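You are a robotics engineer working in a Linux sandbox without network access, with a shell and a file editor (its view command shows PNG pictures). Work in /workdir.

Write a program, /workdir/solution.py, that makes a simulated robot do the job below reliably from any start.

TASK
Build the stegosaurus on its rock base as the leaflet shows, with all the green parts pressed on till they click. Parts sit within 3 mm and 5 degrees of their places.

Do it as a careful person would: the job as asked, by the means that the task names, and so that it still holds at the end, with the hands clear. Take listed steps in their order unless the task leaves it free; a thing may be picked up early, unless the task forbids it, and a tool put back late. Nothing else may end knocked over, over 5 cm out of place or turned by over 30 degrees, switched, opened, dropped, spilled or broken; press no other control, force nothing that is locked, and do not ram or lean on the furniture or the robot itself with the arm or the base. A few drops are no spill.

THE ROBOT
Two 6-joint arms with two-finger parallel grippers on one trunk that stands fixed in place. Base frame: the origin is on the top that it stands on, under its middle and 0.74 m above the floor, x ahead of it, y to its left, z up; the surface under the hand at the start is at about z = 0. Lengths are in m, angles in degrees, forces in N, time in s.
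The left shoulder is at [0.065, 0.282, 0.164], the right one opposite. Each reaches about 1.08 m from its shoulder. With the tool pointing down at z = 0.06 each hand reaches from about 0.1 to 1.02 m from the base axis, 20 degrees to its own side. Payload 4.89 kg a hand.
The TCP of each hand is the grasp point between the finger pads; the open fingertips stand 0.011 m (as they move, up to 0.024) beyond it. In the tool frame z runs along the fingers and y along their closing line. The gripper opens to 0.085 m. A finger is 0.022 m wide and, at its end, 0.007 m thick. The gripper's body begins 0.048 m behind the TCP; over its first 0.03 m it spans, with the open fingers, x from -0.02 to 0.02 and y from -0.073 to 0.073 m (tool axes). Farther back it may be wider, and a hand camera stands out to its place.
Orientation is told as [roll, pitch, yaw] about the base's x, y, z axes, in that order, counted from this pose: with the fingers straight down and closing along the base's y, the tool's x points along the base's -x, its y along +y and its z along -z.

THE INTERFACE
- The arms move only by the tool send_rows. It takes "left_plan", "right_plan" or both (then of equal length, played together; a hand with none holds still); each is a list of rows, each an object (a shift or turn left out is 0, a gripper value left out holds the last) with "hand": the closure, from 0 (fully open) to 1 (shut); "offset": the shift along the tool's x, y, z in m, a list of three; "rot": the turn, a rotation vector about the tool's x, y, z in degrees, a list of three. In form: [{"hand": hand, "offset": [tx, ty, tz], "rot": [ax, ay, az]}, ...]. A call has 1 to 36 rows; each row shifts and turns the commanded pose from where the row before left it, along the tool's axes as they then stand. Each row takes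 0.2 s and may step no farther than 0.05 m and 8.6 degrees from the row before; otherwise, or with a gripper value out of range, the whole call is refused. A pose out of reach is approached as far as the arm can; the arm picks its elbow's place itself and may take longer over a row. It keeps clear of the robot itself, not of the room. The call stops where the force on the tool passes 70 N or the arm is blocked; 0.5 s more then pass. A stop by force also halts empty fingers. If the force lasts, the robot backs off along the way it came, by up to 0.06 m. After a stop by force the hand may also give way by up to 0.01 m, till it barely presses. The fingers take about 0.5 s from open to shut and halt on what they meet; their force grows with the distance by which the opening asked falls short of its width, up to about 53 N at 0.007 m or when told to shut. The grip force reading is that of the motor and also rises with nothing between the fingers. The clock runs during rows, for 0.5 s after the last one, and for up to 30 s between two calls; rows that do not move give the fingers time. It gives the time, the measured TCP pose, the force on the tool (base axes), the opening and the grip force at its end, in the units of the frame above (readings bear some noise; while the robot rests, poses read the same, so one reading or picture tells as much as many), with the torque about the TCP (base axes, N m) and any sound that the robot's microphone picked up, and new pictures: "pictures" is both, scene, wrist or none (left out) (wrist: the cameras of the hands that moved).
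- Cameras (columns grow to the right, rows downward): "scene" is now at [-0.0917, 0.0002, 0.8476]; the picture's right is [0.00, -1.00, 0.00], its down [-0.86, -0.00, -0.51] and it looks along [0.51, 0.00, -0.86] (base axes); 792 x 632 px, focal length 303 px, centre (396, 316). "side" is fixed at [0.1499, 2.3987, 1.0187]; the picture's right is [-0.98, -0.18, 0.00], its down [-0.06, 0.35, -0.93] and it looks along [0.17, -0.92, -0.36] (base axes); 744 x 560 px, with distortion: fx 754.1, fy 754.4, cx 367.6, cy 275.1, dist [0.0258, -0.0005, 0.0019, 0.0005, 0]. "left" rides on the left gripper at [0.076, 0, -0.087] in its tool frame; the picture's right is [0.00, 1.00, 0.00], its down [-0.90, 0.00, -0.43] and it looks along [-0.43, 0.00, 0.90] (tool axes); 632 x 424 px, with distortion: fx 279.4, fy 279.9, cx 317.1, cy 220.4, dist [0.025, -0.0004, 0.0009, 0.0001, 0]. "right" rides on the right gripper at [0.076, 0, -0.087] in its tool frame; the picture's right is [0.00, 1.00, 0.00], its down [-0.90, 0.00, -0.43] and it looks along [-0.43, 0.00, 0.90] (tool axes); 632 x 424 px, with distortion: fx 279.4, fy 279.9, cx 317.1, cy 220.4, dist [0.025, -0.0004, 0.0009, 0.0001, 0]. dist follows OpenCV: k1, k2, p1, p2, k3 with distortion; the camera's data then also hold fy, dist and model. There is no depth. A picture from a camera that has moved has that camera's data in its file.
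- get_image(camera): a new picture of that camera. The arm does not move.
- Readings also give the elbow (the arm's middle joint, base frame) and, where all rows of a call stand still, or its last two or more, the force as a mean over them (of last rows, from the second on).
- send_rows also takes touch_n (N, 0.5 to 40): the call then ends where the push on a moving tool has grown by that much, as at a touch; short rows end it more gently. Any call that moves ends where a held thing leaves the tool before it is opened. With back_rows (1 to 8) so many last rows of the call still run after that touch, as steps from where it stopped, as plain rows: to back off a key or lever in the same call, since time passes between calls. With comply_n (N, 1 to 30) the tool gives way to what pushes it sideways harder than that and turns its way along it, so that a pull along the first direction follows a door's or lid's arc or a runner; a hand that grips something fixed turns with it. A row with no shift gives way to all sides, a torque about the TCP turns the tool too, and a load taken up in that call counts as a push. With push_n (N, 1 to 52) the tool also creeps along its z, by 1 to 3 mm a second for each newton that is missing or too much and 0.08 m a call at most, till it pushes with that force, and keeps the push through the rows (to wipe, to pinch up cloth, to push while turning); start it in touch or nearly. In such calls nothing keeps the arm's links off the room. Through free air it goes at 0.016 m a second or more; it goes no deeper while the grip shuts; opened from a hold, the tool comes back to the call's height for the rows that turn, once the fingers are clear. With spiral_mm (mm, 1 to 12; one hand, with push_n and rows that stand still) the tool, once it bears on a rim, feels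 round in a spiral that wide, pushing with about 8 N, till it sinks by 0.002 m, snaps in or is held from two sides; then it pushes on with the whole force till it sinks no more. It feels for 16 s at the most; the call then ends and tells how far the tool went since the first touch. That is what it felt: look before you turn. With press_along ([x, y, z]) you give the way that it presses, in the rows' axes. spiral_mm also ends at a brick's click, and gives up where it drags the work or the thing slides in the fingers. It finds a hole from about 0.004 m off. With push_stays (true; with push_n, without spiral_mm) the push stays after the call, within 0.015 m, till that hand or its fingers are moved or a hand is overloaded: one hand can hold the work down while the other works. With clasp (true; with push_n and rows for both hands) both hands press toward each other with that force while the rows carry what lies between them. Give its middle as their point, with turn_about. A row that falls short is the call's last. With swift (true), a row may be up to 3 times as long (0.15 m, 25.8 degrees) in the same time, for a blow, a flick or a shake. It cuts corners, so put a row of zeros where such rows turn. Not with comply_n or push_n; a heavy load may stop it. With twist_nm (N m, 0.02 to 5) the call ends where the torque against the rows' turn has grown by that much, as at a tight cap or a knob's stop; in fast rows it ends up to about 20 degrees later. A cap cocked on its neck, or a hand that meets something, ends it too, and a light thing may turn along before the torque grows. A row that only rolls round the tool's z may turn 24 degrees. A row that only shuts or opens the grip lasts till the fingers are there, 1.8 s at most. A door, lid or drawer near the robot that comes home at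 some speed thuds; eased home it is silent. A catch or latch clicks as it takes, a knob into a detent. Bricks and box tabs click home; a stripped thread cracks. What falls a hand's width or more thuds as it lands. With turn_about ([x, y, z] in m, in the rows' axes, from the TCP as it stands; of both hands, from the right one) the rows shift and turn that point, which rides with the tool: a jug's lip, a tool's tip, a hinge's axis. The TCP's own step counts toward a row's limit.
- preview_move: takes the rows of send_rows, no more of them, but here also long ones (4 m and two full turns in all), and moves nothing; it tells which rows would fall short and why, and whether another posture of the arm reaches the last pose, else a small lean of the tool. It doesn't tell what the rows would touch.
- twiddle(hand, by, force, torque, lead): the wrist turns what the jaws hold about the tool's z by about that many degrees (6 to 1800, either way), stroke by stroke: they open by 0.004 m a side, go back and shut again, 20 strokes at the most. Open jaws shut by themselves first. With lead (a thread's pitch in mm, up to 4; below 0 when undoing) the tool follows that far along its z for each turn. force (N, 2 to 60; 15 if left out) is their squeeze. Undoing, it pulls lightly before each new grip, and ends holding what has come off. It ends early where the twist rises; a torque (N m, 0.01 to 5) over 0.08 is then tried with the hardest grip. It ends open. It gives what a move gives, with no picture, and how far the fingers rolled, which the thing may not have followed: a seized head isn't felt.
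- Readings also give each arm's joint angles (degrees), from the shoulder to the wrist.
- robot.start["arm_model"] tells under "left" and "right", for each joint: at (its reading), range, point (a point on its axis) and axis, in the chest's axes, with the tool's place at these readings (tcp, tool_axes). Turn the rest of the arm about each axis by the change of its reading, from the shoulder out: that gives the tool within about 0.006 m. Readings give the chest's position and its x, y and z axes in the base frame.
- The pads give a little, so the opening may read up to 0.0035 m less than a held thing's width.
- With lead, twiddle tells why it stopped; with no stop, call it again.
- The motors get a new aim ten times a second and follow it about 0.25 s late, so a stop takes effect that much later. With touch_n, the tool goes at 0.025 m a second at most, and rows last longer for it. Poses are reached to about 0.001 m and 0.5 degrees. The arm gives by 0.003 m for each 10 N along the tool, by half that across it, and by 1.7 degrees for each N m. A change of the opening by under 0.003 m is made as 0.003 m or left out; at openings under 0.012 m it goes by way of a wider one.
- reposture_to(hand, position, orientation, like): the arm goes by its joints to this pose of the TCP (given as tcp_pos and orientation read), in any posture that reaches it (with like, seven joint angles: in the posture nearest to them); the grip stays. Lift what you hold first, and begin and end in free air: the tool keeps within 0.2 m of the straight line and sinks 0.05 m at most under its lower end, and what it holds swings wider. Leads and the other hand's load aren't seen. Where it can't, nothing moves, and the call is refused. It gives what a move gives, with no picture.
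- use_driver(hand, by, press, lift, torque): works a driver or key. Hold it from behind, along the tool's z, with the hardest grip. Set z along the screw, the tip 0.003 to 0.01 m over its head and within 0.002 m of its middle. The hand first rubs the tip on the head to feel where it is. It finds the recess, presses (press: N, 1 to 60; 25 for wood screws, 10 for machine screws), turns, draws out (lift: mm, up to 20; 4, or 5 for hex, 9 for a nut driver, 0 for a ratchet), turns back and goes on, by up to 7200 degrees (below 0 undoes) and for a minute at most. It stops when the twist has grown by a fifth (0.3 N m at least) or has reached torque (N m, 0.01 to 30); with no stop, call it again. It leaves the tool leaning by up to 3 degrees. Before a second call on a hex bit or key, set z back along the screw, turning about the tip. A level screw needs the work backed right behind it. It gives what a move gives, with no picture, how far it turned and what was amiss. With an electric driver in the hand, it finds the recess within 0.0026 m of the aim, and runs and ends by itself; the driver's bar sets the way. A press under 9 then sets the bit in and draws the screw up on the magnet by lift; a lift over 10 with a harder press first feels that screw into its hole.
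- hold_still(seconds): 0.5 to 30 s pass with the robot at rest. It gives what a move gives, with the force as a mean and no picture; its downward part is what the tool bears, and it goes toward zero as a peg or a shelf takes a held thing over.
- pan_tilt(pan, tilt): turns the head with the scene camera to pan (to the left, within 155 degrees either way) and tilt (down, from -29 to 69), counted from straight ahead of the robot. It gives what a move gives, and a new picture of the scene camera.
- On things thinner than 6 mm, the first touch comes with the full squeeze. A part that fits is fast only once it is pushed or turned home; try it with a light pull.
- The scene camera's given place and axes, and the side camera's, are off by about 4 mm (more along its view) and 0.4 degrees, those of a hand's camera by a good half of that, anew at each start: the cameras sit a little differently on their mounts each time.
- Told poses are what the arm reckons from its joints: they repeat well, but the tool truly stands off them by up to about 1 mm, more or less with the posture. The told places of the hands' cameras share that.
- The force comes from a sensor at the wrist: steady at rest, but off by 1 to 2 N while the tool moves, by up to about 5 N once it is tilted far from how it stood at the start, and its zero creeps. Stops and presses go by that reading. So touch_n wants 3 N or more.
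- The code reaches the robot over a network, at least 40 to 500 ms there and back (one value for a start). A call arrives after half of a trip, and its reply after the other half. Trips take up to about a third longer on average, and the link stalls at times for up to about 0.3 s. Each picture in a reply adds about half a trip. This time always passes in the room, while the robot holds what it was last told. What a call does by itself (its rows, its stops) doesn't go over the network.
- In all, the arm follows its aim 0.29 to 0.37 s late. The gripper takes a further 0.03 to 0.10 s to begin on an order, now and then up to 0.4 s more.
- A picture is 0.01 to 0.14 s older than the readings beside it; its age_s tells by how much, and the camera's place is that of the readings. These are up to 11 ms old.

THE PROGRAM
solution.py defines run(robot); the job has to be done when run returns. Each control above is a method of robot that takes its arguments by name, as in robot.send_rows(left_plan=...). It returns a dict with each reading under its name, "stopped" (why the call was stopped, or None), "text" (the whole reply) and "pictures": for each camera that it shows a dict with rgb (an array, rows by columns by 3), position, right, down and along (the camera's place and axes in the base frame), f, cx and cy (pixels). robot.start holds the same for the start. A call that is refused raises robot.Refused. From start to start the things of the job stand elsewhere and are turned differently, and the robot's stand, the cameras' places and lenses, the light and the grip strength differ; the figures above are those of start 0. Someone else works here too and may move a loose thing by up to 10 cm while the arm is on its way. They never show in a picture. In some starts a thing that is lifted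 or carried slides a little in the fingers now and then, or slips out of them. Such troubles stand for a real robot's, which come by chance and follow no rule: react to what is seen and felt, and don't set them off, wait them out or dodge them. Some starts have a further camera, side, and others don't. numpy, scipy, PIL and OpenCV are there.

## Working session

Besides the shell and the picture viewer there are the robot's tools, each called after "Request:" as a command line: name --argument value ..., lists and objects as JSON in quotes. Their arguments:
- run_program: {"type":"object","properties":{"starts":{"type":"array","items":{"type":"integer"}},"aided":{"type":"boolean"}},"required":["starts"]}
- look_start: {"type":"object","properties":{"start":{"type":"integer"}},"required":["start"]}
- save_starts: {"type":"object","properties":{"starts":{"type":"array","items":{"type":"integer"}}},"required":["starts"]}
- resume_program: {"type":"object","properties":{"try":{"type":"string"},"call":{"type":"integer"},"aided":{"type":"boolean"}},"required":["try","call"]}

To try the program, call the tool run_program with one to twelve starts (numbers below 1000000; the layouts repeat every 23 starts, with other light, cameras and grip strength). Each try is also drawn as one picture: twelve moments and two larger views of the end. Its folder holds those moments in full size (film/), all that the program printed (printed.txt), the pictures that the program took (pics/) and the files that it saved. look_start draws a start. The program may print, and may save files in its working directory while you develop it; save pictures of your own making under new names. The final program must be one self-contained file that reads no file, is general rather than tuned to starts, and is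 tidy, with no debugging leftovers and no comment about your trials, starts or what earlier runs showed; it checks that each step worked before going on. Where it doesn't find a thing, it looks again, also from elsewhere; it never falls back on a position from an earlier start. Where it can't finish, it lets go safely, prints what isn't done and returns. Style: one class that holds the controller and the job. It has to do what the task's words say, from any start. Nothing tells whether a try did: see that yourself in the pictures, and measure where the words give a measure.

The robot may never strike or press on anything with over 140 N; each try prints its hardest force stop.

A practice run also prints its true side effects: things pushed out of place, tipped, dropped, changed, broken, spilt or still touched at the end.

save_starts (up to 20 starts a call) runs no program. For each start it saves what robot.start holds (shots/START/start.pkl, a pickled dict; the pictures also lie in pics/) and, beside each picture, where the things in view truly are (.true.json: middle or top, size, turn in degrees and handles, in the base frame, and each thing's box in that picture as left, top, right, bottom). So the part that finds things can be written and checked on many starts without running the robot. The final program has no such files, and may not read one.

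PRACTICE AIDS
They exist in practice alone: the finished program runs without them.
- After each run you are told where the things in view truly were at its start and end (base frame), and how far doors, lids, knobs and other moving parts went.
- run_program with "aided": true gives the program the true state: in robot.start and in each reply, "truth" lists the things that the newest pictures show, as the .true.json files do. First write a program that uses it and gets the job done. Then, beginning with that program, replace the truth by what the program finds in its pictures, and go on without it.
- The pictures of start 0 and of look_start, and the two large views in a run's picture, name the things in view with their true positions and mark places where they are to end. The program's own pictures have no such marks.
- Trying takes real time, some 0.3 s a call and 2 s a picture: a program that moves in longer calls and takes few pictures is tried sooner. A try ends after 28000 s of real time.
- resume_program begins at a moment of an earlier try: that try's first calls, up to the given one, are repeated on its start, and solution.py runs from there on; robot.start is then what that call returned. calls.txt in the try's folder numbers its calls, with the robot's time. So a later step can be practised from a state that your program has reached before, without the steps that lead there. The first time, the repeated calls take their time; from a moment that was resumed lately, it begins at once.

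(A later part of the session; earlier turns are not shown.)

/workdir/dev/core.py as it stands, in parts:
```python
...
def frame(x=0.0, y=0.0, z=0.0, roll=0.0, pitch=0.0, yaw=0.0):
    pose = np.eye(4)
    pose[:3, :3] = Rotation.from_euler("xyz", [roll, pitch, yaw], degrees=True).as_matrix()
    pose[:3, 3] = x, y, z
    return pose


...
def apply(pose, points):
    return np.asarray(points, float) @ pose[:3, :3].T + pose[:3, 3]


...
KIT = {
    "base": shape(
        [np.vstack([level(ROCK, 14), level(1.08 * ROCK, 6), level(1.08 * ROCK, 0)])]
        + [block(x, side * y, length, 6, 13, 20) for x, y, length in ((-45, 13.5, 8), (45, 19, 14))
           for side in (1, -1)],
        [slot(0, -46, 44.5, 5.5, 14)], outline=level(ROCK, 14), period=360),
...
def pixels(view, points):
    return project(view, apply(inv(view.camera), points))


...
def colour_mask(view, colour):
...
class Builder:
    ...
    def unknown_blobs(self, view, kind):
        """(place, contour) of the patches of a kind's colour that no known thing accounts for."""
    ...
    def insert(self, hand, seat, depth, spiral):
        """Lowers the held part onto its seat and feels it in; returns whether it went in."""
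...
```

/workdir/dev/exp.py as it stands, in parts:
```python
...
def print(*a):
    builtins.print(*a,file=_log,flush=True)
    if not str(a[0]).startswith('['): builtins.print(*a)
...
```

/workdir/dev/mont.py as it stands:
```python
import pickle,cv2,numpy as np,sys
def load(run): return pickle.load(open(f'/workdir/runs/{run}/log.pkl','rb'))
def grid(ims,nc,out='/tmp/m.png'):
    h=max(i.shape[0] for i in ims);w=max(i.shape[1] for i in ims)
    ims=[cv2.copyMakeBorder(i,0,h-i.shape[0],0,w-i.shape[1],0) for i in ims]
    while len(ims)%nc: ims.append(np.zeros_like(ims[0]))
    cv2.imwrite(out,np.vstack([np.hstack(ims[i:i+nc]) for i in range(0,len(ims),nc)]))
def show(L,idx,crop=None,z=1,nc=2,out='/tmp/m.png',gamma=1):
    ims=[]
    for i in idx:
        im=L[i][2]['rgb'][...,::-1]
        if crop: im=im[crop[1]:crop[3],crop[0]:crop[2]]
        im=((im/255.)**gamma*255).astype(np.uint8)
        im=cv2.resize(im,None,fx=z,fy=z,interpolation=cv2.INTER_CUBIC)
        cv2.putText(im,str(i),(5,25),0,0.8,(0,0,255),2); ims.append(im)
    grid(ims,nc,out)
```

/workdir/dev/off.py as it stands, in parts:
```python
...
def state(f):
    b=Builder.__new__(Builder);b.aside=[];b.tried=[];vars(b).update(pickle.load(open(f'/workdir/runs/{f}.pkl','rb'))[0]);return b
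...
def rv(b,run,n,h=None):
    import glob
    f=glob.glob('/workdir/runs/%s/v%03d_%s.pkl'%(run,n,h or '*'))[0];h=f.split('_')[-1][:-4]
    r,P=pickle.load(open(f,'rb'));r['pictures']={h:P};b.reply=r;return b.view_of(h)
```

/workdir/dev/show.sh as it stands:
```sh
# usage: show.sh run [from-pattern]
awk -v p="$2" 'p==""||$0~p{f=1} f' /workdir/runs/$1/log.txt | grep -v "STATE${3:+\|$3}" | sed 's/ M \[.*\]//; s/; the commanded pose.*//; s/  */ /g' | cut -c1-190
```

```bash
cd /workdir; sh dev/show.sh 035_start43 "===== inner spike" "best base\|best rack\|agree\|STANDUP" | head -42; echo; sh dev/show.sh 035_start19 "===== inner spike" "best base\|best rack\|agree\|STANDUP" | head -75
```

```text
[1446 2847] ===== inner spike
[1449 2852] grasp (0, 19) gap 8.2
[1451 2856] fit spike 0.70 [608.17 334.14 5.69 -1. -0.89 100.74] d [ 0.29 -0.31 -0.48 0.05 -0.09 0.04] 
[1451 2856] best spike 0.38 [609.7 337.85 2.63 0.68 2.1 105.97] d [ 3.31 -2.14 -3.15 1.76 2.9 5.28]
[1454 2861] closed left w 5 open 5.2 off [0.02 0.31 1.08 0.2 0. 0.24]
[1457 2866] TEXT left heard: thud
[1457 2866] DROP spike [571.3 116.01 151.99]
inner spike, attempt 1: forced drop
[1473 2895] STRAY spike [571.3 116.01 151.99] 0.00 [571.44 116.15 133.8 -0.2 -0.6 63.03] left mid [571.3 116.01 151.99]
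[1480 2914] STRAY spike [566.84 175.8 10. ] 0.10 [570.7 117.1 13.98 0. 0. 64.15] left mid [570.7 117.1 32.18]
[1487 2932] STRAY spike [620.91 72.77 10. ] 0.08 [572.81 117.71 13.99 0.01 0.01 71.32] left mid [572.81 117.71 32.19]
[1494 2950] STRAY spike [652.25 133.43 10. ] 0.07 [573.7 113.82 13.99 -0. 0. 44.98] left mid [573.71 113.82 32.19]
[1501 2970] STRAY spike [645.44 82.46 10. ] 0.04 [571.7 116.17 14. 0. -0. 59.17] left mid [571.7 116.17 32.2 ]
[1508 2989] STRAY spike [618.48 106.95 10. ] 0.13 [569.89 117.6 14.01 0.01 0. 68.04] left mid [569.89 117.6 32.21]
[1515 3008] STRAY spike [594.47 61.96 10. ] 0.13 [569.79 117.7 14. -0.01 -0.01 65.45] left mid [569.78 117.7 32.2 ]
[1522 3027] STRAY spike [651.77 107.44 10. ] 0.29 [ 634.25 91.36 16.49 147.77 90. -161.81] left mid [645.85 105.38 16.49]
[1529 3048] STRAY spike [647.09 187.87 10. ] 0.26 [ 634.25 92.02 16.46 159.82 89.99 -151.25] left mid [646.2 105.74 16.46]
[1536 3069] STRAY spike [557.36 221.59 10. ] 0.24 [632.88 93.9 16.51 -62.58 89.99 -15.53] left mid [645.28 107.22 16.51]
[1543 3086] STRAY spike [678.96 129.4 10. ] 0.42 [687.02 105.98 10.07 -75.7 -23.42 1.53] left mid [684.76 123.56 14.19]
[1550 3110] STRAY spike [681.13 83.31 10. ] 0.56 [693.58 105.41 12.74 -88.78 -13.51 -4.59] left mid [694.94 123.55 13.12]
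[1553 3118] PINCH left [693.58 105.41 12.74 -88.78 -13.51 -4.59] tool [ 692.32 137.24 28.58 18.77 -43.44 -107.74] 5 hold [ 0. -15.61 31.97 0. 43.78 -90. ]
[1559 3133] closed left w 5 open 12.8 off [ 1.98 -0.28 -49.81 0.07 0.35 0.01]
inner spike, attempt 2: the fingers did not get hold of the spike
[1572 3157] STRAY spike [694.94 123.55 13.12] 0.38 [684.17 150.13 13.98 -70.34 0.01 165.32] left mid [679.82 133.55 20.1 ]
[1579 3179] STRAY spike [661.27 144.3 10. ] 0.38 [ 660.28 146.73 3.77 -70.34 0.01 -145.81] left mid [669.91 132.55 9.9 ]
[1586 3202] STRAY spike [646.66 83.54 10. ] 0.55 [ 693.36 172.69 22.17 -102.06 10.31 -179.81] left mid [694.1 154.9 18.43]
[1593 3224] STRAY spike [654.35 187.47 10. ] 0.57 [ 706.79 168.88 22.96 -107.63 17.35 -179.39] left mid [708.62 151.55 17.7 ]
[1600 3246] STRAY spike [689.85 171.14 10. ] 0.55 [710.51 159.6 18.89 -98.21 16.83 175.84] left mid [709.95 141.58 16.4 ]
[1607 3268] STRAY spike [642.62 122.52 10. ] 0.57 [ 705.95 168.96 24.22 -109.43 20.37 -178.62] left mid [708.47 151.85 18.55]
[1614 3292] STRAY spike [618.38 105.86 10. ] 0.00 [ 706.79 168.88 22.96 -107.63 17.35 -179.39] left mid [708.62 151.55 17.7 ]
[1621 3310] STRAY spike [696. 206.49 10. ] 0.57 [ 707.08 169.05 22.65 -105.73 20.13 179.72] left mid [708.69 151.52 18.01]
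[1628 3331] STRAY spike [670.12 38.28 10. ] 0.60 [ 708.49 169.37 18.4 -96.22 17.83 -179.55] left mid [709.24 151.28 16.52]
[1631 3339] PINCH left [ 708.49 169.37 18.4 -96.22 17.83 -179.55] tool [701.6 166.15 39.89 -17.83 -0. 90.45] 5 hold [ 0. -22.79 0.7 180. 83.78 90. ]
[1637 3354] closed left w 5 open 12.1 off [ -1.87 0.02 -47.92 0.07 -0.56 0.23]
inner spike, attempt 3: the fingers did not get hold of the spike
[1650 3376] STRAY spike [709.24 151.28 16.52] 0.41 [686.05 112.71 13.72 82.03 35.91 177.03] left mid [685.51 130.78 15.76]
[1657 3399] STRAY spike [683.75 137.21 10. ] 0.44 [686.31 112.71 11.99 79.75 32.2 177.64] left mid [685.32 130.67 14.73]
[1664 3421] STRAY spike [658.95 153.16 10. ] 0.60 [ 693.44 109.12 26.51 111.18 10.26 -179.34] left mid [694.41 126.1 20.04]
[1667 3430] PINCH left [ 693.44 109.12 26.51 111.18 10.26 -179.34] tool [691.13 109.98 39.19 -10.26 -0. 90.66] 5 hold [ 0. 12.34 -3.82 -180. -68.82 90. ]
[1673 3445] closed left w 5 open 12.8 off [ 0.88 -0.17 -50.59 0.14 0.06 0.35]
inner spike, attempt 4: the fingers did not get hold of the spike
[1686 3467] STRAY spike [694.41 126.1 20.04] 0.59 [709.69 102.66 28.71 109.22 12.63 178.86] left mid [711.34 119.82 22.86]

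[837 1405] ===== inner spike
[840 1409] grasp (0, 19) gap 7.9
[842 1412] fit spike 0.88 [560.43 407.34 6.03 0.18 -0.06 108.16] d [-0.11 0.15 0.35 -0.06 -0.09 -0.18] 
[845 1416] closed left w 5 open 5.2 off [-0.14 -0.3 0.32 -0.1 0.3 0.16]
[848 1419] DROP spike [555.93 277.33 149.63]
inner spike, attempt 1: forced drop
[864 1442] STRAY spike [555.93 277.33 149.63] 0.08 [556.12 277. 14. 0.01 -0. 86.98] left mid [556.12 277. 32.2 ]
[871 1457] STRAY spike [487.96 342.72 10. ] 0.08 [556.73 276.66 13.99 -0. -0. 89.71] left mid [556.73 276.66 32.19]
[878 1473] STRAY spike [663.49 208.3 10. ] 0.22 [621.74 245.58 12.66 172.77 89.99 111.06] left mid [630.36 229.55 12.66]
[885 1490] STRAY spike [603.06 314.63 10. ] 0.30 [620.97 244.94 12.7 128.15 90. 67.74] left mid [629.95 229.11 12.7 ]
[892 1504] STRAY spike [563.47 212.74 10. ] 0.20 [ 621.73 245.02 12.68 -147.5 89.99 151.09] left mid [630.44 229.04 12.67]
[899 1520] STRAY spike [633.97 267.82 10. ] 0.25 [622.13 244.62 12.68 162.08 89.99 100.31] left mid [630.74 228.59 12.68]
[906 1534] STRAY spike [633.75 228.22 10. ] 0.29 [ 622.4 245.68 12.69 -144.71 90. 152.5 ] left mid [630.72 229.5 12.69]
[913 1549] STRAY spike [587.13 368.52 10. ] 0.73 [ 634.06 246.15 6.31 -50.85 35.15 -146.07] left mid [636.45 230.75 15.7 ]
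[916 1555] PINCH left [ 634.06 246.15 6.31 -50.85 35.15 -146.07] tool [617. 229.1 41.84 -31.6 -0. 128.89] 5 hold [ -1.09 -30.17 30.54 8.14 47.83 -83.95]
[922 1567] closed left w 5 open 12.8 off [ 0.39 0.72 -50.18 -0.2 0.02 0.22]
inner spike, attempt 2: the fingers did not get hold of the spike
[935 1587] STRAY spike [636.45 230.75 15.7 ] 0.30 [ 632.62 246.84 10.97 -65.05 32.85 -158.66] left mid [634.74 229.96 17.42]
[942 1605] STRAY spike [687.63 129.94 10. ] 0.42 [ 637.88 251.77 3.8 -70.34 0.02 -150.81] left mid [646.24 236.8 9.92]
[949 1623] STRAY spike [626.93 266.51 10. ] 0.38 [ 627.77 265.99 3.78 -70.33 -0.01 -151.13] left mid [636.05 250.98 9.9 ]
[956 1640] STRAY spike [643.17 180.45 10. ] 0.40 [ 634.8 245.75 3.75 -70.32 0.02 -151.14] left mid [643.07 230.74 9.88]
[963 1658] STRAY spike [698.84 229.32 10. ] 0.39 [ 635.31 251.41 3.75 -70.34 -0.02 -145.7 ] left mid [644.97 237.26 9.87]
[970 1676] STRAY spike [694.71 266.01 10. ] 0.41 [ 635.78 250.37 3.77 -70.35 -0. -146.71] left mid [645.18 236.04 9.89]
[977 1694] STRAY spike [622.62 310.8 10. ] 0.48 [ 637.16 250.98 4.92 -72.53 7.44 -162.73] left mid [641.64 234.2 10.34]
[984 1711] STRAY spike [600.25 324.14 10. ] 0.64 [ 637.52 242.04 17.95 -79.24 8.19 -161.83] left mid [642.64 224.9 21.31]
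[987 1718] PINCH left [ 637.52 242.04 17.95 -79.24 8.19 -161.83] tool [635.44 238.25 39.96 -8.19 -0. 108.17] 5 hold [ 0. -21.29 7.05 -0. 79.24 -90. ]
[993 1730] closed left w 5 open 12.8 off [ -0.03 0.04 -48.74 -0.09 -0.2 -0.01]
inner spike, attempt 3: the fingers did not get hold of the spike
[1006 1748] STRAY spike [642.64 224.9 21.31] 0.36 [ 630.22 247.66 39.97 -117.15 12.88 -166.5 ] left mid [635.8 232.35 31.88]
[1013 1767] STRAY spike [694.64 300.12 10. ] 0.39 [ 627.84 261.69 45.39 -126.22 -7.27 -159.87] left mid [631.62 247.44 34.72]
[1020 1784] STRAY spike [691.01 228.08 10. ] 0.27 [ 630. 265.61 17.77 -70.34 0.01 -167.41] left mid [633.74 248.89 23.89]
[1027 1799] STRAY spike [619.54 267.04 10. ] 0.27 [ 632.12 248.46 50.4 -180. 0.01 -152.73] left mid [632.12 248.46 32.2 ]
[1034 1814] STRAY spike [614.36 228.7 10. ] 0.20 [ 626.66 263.11 17.78 -70.34 0.01 -164.09] left mid [631.36 246.62 23.9 ]
[1041 1829] STRAY spike [646.5 184.88 10. ] 0.36 [ 636.12 239.88 48.07 -145. 4.23 -153.84] left mid [641.71 230.99 33.2 ]
[1048 1847] STRAY spike [690.3 255.78 10. ] 0.39 [ 627.54 257.85 38.26 -114.72 5.91 -162.61] left mid [633.23 242.31 30.69]
[1055 1865] STRAY spike [603.78 313.74 10. ] 0.56 [ 635.25 231. 48.44 -131.18 12.59 -162.03] left mid [641.96 218.78 36.75]
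[1062 1882] STRAY spike [541.98 194.95 10. ] 0.34 [ 627.66 236.06 38.79 -152.11 17.1 -159.17] left mid [635.11 229.78 23.41]
[1069 1900] STRAY spike [679.36 144.57 10. ] 0.37 [ 620.7 256.32 50.48 -138.08 16.5 -162.58] left mid [628.02 245.86 37.5 ]
[1076 1919] STRAY spike [531.74 285.26 10. ] 0.19 [ 642.09 218.86 50.4 180. -0. -165.15] left mid [642.09 218.87 32.2 ]
[1083 1935] STRAY spike [609.33 101.91 10. ] 0.25 [ 642.05 217.31 50.41 -180. 0.02 -157.42] left mid [642.05 217.31 32.21]
[1086 1939] PINCH left [ 635.25 231. 48.44 -131.18 12.59 -162.03] tool [636.29 230.53 44.66 -12.59 -0. 107.97] 5 hold [ -0. 2.4 3.13 -180. 48.82 90. ]
[1092 1951] closed left w 5 open 12.8 off [ -0.49 -0.26 -50.08 -0.09 -0.01 -0.03]
inner spike, attempt 4: the fingers did not get hold of the spike
[1105 1970] STRAY spike [641.96 218.78 36.75] 0.21 [ 635.48 220. 50.4 180. 0.01 -156.27] left mid [635.48 220. 32.2 ]
[1112 1985] STRAY spike [619.67 265.66 10. ] 0.18 [ 635.09 220.57 50.41 -180. 0.01 -153.42] left mid [635.09 220.57 32.21]
[1119 2000] STRAY spike [615.84 224.88 10. ] 0.20 [ 635.99 219.83 50.41 179.99 -0. -156.07] left mid [635.99 219.84 32.21]
[1126 2015] STRAY spike [645.29 184.08 10. ] 0.23 [ 634.93 219.72 50.4 -179.99 0.01 -140.92] left mid [634.94 219.72 32.2 ]
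[1133 2030] STRAY spike [696.44 268.84 10. ] 0.30 [ 636.83 234.44 40.93 -153.66 -34.64 -156.71] left mid [631.51 223.36 27.51]
[1140 2049] STRAY spike [687.14 155.08 10. ] 0.25 [ 631.14 222.47 46.64 179.99 0. -138.05] left mid [631.14 222.48 28.44]
[1147 2064] STRAY spike [695.17 294. 10. ] 0.18 [ 632.37 222.03 46.61 -180. -0. -140.42] left mid [632.37 222.03 28.41]
[1154 2079] STRAY spike [690.54 225.35 10. ] 0.21 [ 629.64 221.63 46.58 -180. 0.01 -149.95] left mid [629.64 221.64 28.38]
[1161 2094] STRAY spike [606.41 312.27 10. ] 0.22 [ 631.51 222.72 46.61 180. 0. -142.67] left mid [631.51 222.72 28.41]
[1168 2110] STRAY spike [612.59 102.34 10. ] 0.20 [ 630.63 221.2 50.4 -179.99 0.02 -146.68] left mid [630.64 221.2 32.2 ]
[1175 2125] STRAY spike [686.5 99.22 10. ] 0.35 [ 632.64 220.05 46.69 176.49 -13.59 -155. ] left mid [628.3 219.26 29.04]
[1182 2143] STRAY spike [613.47 344.16 10. ] 0.51 [ 618.14 220.62 49.47 -172.18 3.75 -161.95] left mid [620.03 218.63 31.48]
[1185 2149] PINCH left [ 618.14 220.62 49.47 -172.18 3.75 -161.95] tool [620.27 213.79 50.75 -5.3 44.88 104.31] 5 hold [ -0. -7.26 -0.29 -180. -37.18 90. ]
[1191 2162] closed left w 5 open 12.8 off [ -2.19 -0.38 -49.99 -0.12 -0.4 -0.24]
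inner spike, attempt 5: the fingers did not get hold of the spike
[1204 2182] STRAY spike [620.03 218.63 31.48] 0.15 [ 630.6 229.83 46.6 -179.99 0.01 -149.98] left mid [630.61 229.83 28.4 ]
[1211 2198] STRAY spike [576.25 430.43 10. ] 0.79 [561.12 403.66 13.82 55.82 88.6 94.67] left mid [575.29 415.08 14.07]
[1214 2204] PINCH left [561.12 403.66 13.82 55.82 88.6 94.67] tool [587.79 426.55 35.94 0.57 -0. 70.92] 31 hold [-21.61 1.53 35.43 -87.95 -57.92 87.58]
[1220 2215] closed left w 31 open 40.0 off [ 0.04 0.16 -49.96 0.07 0.1 -0.08]
inner spike, attempt 6: the fingers did not get hold of the spike
[1233 2232] STRAY spike [575.29 415.08 14.07] 0.45 [553.93 407.61 12.66 175.24 89.96 177.81] left mid [572.12 408.43 12.65]
[1240 2252] STRAY spike [470.22 382.29 10. ] 0.31 [ 478.97 376.58 50.36 -179.99 0.02 107.59] left mid [478.97 376.57 32.16]
[1247 2272] STRAY spike [521.14 380.08 10. ] 0.42 [ 554.69 408.43 12.65 -155.38 89.97 -154.95] left mid [572.88 408.57 12.64]
[1254 2287] STRAY spike [494. 371.19 10. ] 0.93 [491.48 379.98 5.3 -0.41 0.28 112.64] left mid [491.33 380.01 23.5 ]
[1257 2296] PINCH left [491.48 379.98 5.3 0. 0. 112.64] tool [477.57 374.17 35.61 0. 0. 22.64] 5 hold [ 0. 15.08 30.31 0. 0. -90. ]
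[1261 2302] closed left w 5 open 4.8 off [-0.44 -0.05 -0.49 0.1 -0.2 -0.26]
[1262 2304] SETDOWN left
[1266 2309] TEXT left stopped in row 11 (left hand): the force on the tool changed by as much as was asked
[1267 2311] push left 1 [ 58.23 191.72 -85.72 -0.1 -0.1 32.95] F [-0.4, -1.4, -0.1] open 4.8
[1269 2314] set [439.98 210.64 0.13 -0.1 -0.1 89.74]
[1276 2325] STRAY spike [439.95 210.6 18.33] 0.87 [439.75 210.37 -0.17 0.01 -0.05 90.08] left mid [439.75 210.36 18.03]
[1277 2325] grasp (0, 19) gap 63.0
```

```bash
cd /workdir; sh dev/show.sh 035_start12 "===== inner spike" "best base\|best rack\|agree\|STANDUP" | head -70
```

```text
[952 1902] ===== inner spike
[955 1907] grasp (0, 19) gap 8.1
[957 1910] fit spike 0.77 [483.74 333.21 5.85 -0.09 0.27 108.43] d [ 0.17 -0.13 -0.27 0.04 -0.03 0.33] 
[957 1910] best spike 0.28 [482.35 329.29 4.67 4.32 -0.45 106.95] d [-3.28 2.56 -1.19 4.42 -0.72 -1.47]
[960 1915] closed left w 5 open 5.2 off [-0.2 0.61 -0.17 -0. 0.2 0.13]
[964 1922] TEXT left heard: thud
[964 1922] DROP spike [396.95 54.73 154.14]
inner spike, attempt 1: forced drop
[980 1953] STRAY spike [396.95 54.73 154.14] 0.00 [397.03 54.79 135.94 -0.3 -0.13 100.83] left mid [396.95 54.73 154.14]
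[987 1970] STRAY spike [438.76 57.12 10. ] 0.00 [397.03 54.79 135.94 -0.3 -0.13 100.83] left mid [396.95 54.73 154.14]
[994 1988] STRAY spike [493.7 47.17 10. ] 0.89 [ 486.47 64.32 4.81 -138.41 -86.4 -66.91] left mid [502.91 56.56 3.96]
[998 1995] PINCH left [ 486.47 64.32 4.81 -138.41 -86.4 -66.91] tool [486.86 63.01 29.14 2.55 19.98 -24.5 ] 8 hold [ 24.36 0. -0.23 -0. -72.7 180. ]
[1002 2004] closed left w 8 open 8.0 off [ 0.5 0.13 0.98 -0.09 -0.2 0.36]
[1003 2005] HANDOVER
[1055 2025] DROP spike [498.14 63.07 139.3 ]
inner spike, attempt 2: forced drop
[1069 2048] STRAY spike [498.14 63.07 139.3 ] 0.77 [475.04 74.46 2.68 3.77 89.93 -26.12] left mid [490.82 65.39 2.7 ]
[1080 2055] PINCH left [475.04 74.46 2.68 3.77 89.93 -26.12] tool [506.99 55.31 24.64 0.03 0. -51.73] 31 hold [-21.92 -0.68 37.26 89.85 -68.16 -89.84]
[1083 2067] TEXT left stopped in row 5 (left hand): the force on the tool changed by as much as was asked
[1084 2069] closed left w 31 open 39.2 off [ 0.85 -1.07 -49.86 -0.67 0. -0.03]
inner spike, attempt 3: the fingers did not get hold of the spike
[1097 2092] STRAY spike [490.82 65.39 2.7 ] 0.79 [475.04 74.57 4.04 118.46 88.82 88.63] left mid [490.83 65.52 3.86]
inner spike, attempt 4: the fingers cannot get at the spike
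[1118 2122] STRAY spike [490.83 65.52 3.86] 0.80 [475.12 74.51 4.65 140.48 88.56 110.81] left mid [490.93 65.51 4.29]
inner spike, attempt 5: the fingers cannot get at the spike
[1143 2154] STRAY spike [490.93 65.51 4.29] 0.80 [475.19 74.57 5.46 172.99 86.94 143.2 ] left mid [490.96 65.54 4.5 ]
inner spike, attempt 6: the fingers cannot get at the spike
[1158 2182] STRAY spike [490.96 65.54 4.5 ] 0.81 [475.22 74.38 4.54 124.53 88.38 94.79] left mid [491.02 65.36 4.25]
inner spike, attempt 7: the fingers cannot get at the spike
[1189 2216] STRAY spike [491.02 65.36 4.25] 0.81 [475.4 74.4 4.72 139.84 88.11 110.14] left mid [491.21 65.39 4.26]
inner spike, attempt 8: the fingers cannot get at the spike
[1214 2248] STRAY spike [491.21 65.39 4.26] 0.80 [474.93 74.13 4.73 156.6 87.67 127.07] left mid [490.76 65.17 4.05]
[1217 2256] PINCH left [474.93 74.13 4.73 156.6 87.67 127.07] tool [507. 55.2 25.76 0.06 0. -51.37] 31 hold [-22.41 -0.32 36.42 95.78 -68.04 -96.23]
[1220 2264] TEXT left stopped in row 5 (left hand): the force on the tool changed by as much as was asked
[1221 2266] closed left w 31 open 39.2 off [ 3.04 -1.99 -48.04 -0.64 0.1 0.23]
inner spike, attempt 9: the fingers did not get hold of the spike
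[1234 2288] STRAY spike [490.76 65.17 4.05] 0.72 [475.24 74.57 2.68 -0.3 -89.93 150.29] left mid [491. 65.47 2.71]
[1237 2296] PINCH left [475.24 74.57 2.68 -0.3 -89.93 150.29] tool [476.32 73.94 27.78 -0. -20. 149.99] 8 hold [25.1 0. 1.28 -0. 69.93 -0. ]
[1240 2304] TEXT left left hand out of reach, approached as far as the arm can: row 2 (row 2: joint 6 at its end (1 is at the shoulder); short by 0.01 m and 1.0 degrees)
[1240 2304] closed left w 8 open 16.4 off [ 0.42 -3.55 -38.7 0.04 -0.2 0.65]
inner spike, attempt 10: the left hand fell short
[1253 2329] STRAY spike [491. 65.47 2.71] 0.77 [475.4 74.36 2.61 9.87 -89.96 140.33] left mid [491.2 65.32 2.62]
inner spike, attempt 11: the fingers cannot get at the spike
[1268 2356] STRAY spike [491.2 65.32 2.62] 0.80 [475.3 74.8 4.4 161.13 88.83 131.17] left mid [491.06 65.71 4.05]
[1276 2363] PINCH left [475.3 74.8 4.4 161.13 88.83 131.17] tool [507.25 55.65 25.91 -0.06 -0. -51.8 ] 31 hold [-22.22 -0.49 36.83 92.9 -68.13 -93.13]
[1279 2373] TEXT left stopped in row 6 (left hand): the force on the tool changed by as much as was asked
[1280 2375] closed left w 31 open 39.2 off [ 1.43 -2.43 -51.59 -0.06 0.1 -0. ]
inner spike, attempt 12: the fingers did not get hold of the spike
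Stopped: no attempt worked for the inner spike
[1291 2391] SLIDE [293. 6. 0. 0. 0. 89.] [263. 67. 0. 0. 0. 88.5]
Not fitted: inner spike, outer spike
real 2669 s
```

```bash
cd /workdir; cat > /tmp/t8.py <<'E'
import sys; sys.path.insert(0,'/workdir/dev')
from off import *
import glob,os
def vs(run,n,k=3):
    ns=sorted(int(os.path.basename(g)[1:].split('_')[0]) for g in glob.glob('/workdir/runs/%s/v*.pkl'%run)); return [q for q in ns if q<=n][-k:]
def stand(run,n):
    return 'stand_%d'%max(k for k in (int(f.split('_')[-1][:-4]) for f in glob.glob('/workdir/runs/%s/stand_*'%run)) if k<=n)
def truth(run,n,name):
    r=pickle.load(open(glob.glob('/workdir/runs/%s/v%03d_*.pkl'%(run,n))[0],'rb'))[0]
    return [(np.array(t['centre'])*1000,t['yaw'],t['tilt']) for t in r['truth'] if name in t['name']]
if __name__=='__main__':
    ims=[]
    for run,n,p in (('035_start43',1473,None),('035_start43',1550,(693.58,105.41,12.74,-88.78,-13.51,-4.59)),('035_start19',913,(634.06,246.15,6.31,-50.85,35.15,-146.07))):
        b=state(run+'/'+stand(run,n))
        for k in vs(run,n)[::2]:
            v=rv(b,run,k); im=np.clip(v.image[...,::-1],0,255).astype(np.uint8).copy()
            for spot,c in b.unknown_blobs(v,'spike'): cv2.polylines(im,[c.astype(np.int32)],1,(0,0,255),1)
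            for c,_,_ in truth(run,k,'spike'): cv2.circle(im,tuple(pixels(v,c).astype(int)),25,(0,255,0),1)
            if p:
                for q in pixels(v,apply(frame(*p),KIT['spike'].points[::3])): cv2.circle(im,tuple(q.astype(int)),0,(255,0,0),-1)
            ims.append(im)
    cv2.imwrite('/tmp/m.png',np.vstack([np.hstack(ims[i:i+2]) for i in (0,2,4)]))
E
python3 /tmp/t8.py
```

```text
(no output)
```

View /tmp/m.png

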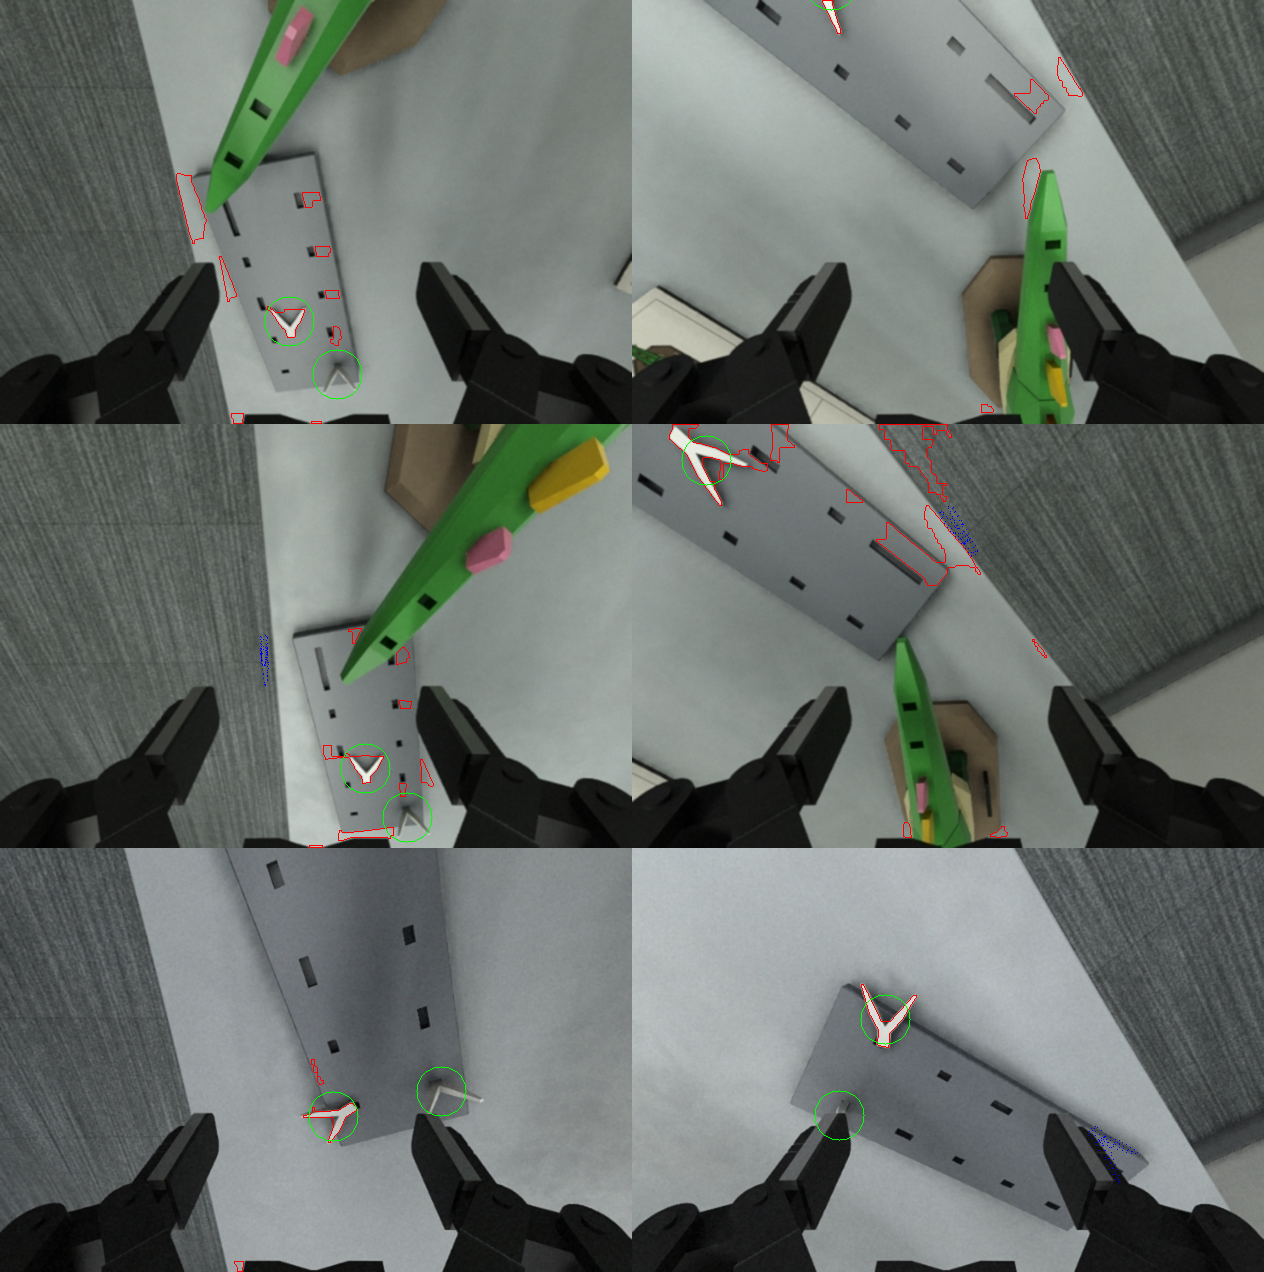

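```bash
cd /workdir; cat > /tmp/t9.py <<'E'
import sys; sys.path.insert(0,'/tmp')
from t8 import *
import re
rows=[]
for d in sorted(glob.glob('/workdir/runs/03[35]_start*')):
    run=d.split('/')[-1]
    ns=[int(m) for m in re.findall(r'\[(\d+) \d+\]\s+STRAY spike',open(d+'/log.txt').read())][:14]
    for n in ns:
        b=state(run+'/'+stand(run,n))
        for k in vs(run,n):
            v=rv(b,run,k); T=truth(run,k,'spike')
            red,green,blue=np.moveaxis(np.log(v.image/v.grey+0.1),2,0)
            for spot,c in b.unknown_blobs(v,'spike'):
                m=cv2.fillPoly(np.zeros(green.shape,np.uint8),[c.astype(np.int32)],1)&colour_mask(v,'ivory'); m=m>0
                if m.sum()<3: continue
                t=[t for t in T if norm(pixels(v,t[0])-c.mean(0))<25]
                top=m&(green>=np.percentile(green[m],60))
                rows.append((run,k,('lying' if t[0][2]>45 else 'stand') if t else 'false',green[top].mean(),(red-green)[top].mean(),(blue-green)[top].mean(),t[0][0][2] if t else 0))
pickle.dump(rows,open('/tmp/rows.pkl','wb'))
for run in sorted({r[0] for r in rows}):
    for kind in ('lying','stand','false'):
        a=np.array([r[3:] for r in rows if r[0]==run and r[2]==kind])
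        if len(a): print(run,kind,len(a),'green',np.percentile(a[:,0],[5,50,95]),'r-b',np.percentile(a[:,1]-a[:,2],[5,50,95]).round(3)*100,'r-g',np.percentile(a[:,1],[5,50,95])*100)
E
python3 /tmp/t9.py
```

```text
035_start12 lying 38 green [0.31 0.5  0.53] r-b [5.2 5.7 6.2] r-g [2.77 3.04 3.11]
035_start12 false 126 green [0.07 0.14 0.33] r-b [-3.2 -1.9 -0.3] r-g [-1.88  0.03  0.42]
035_start19 lying 27 green [0.32 0.62 0.79] r-b [2.2 4.4 5.1] r-g [1.72 2.96 3.11]
035_start19 stand 1 green [0.29 0.29 0.29] r-b [-1.1 -1.1 -1.1] r-g [-0.49 -0.49 -0.49]
035_start19 false 79 green [0.08 0.16 0.47] r-b [-4.8 -2.5  1.1] r-g [-1.7  -0.77  0.29]
035_start30 lying 16 green [0.18 0.29 0.39] r-b [4.  5.2 6.5] r-g [2.08 2.39 2.6 ]
035_start30 stand 3 green [0.25 0.25 0.26] r-b [-0.1  4.3  4.5] r-g [0.18 2.12 2.16]
035_start30 false 23 green [0.1  0.17 0.28] r-b [-1.9 -0.7  0.5] r-g [-1.71 -0.14  0.37]
035_start43 lying 39 green [0.54 0.65 0.81] r-b [3.3 4.2 4.6] r-g [3.08 3.27 3.79]
035_start43 stand 3 green [0.29 0.36 0.48] r-b [-0.9 -0.7 -0.6] r-g [-0.44  0.03  0.33]
035_start43 false 179 green [0.1  0.29 0.58] r-b [-3.5 -0.5  0.6] r-g [-1.66 -0.03  0.86]
```

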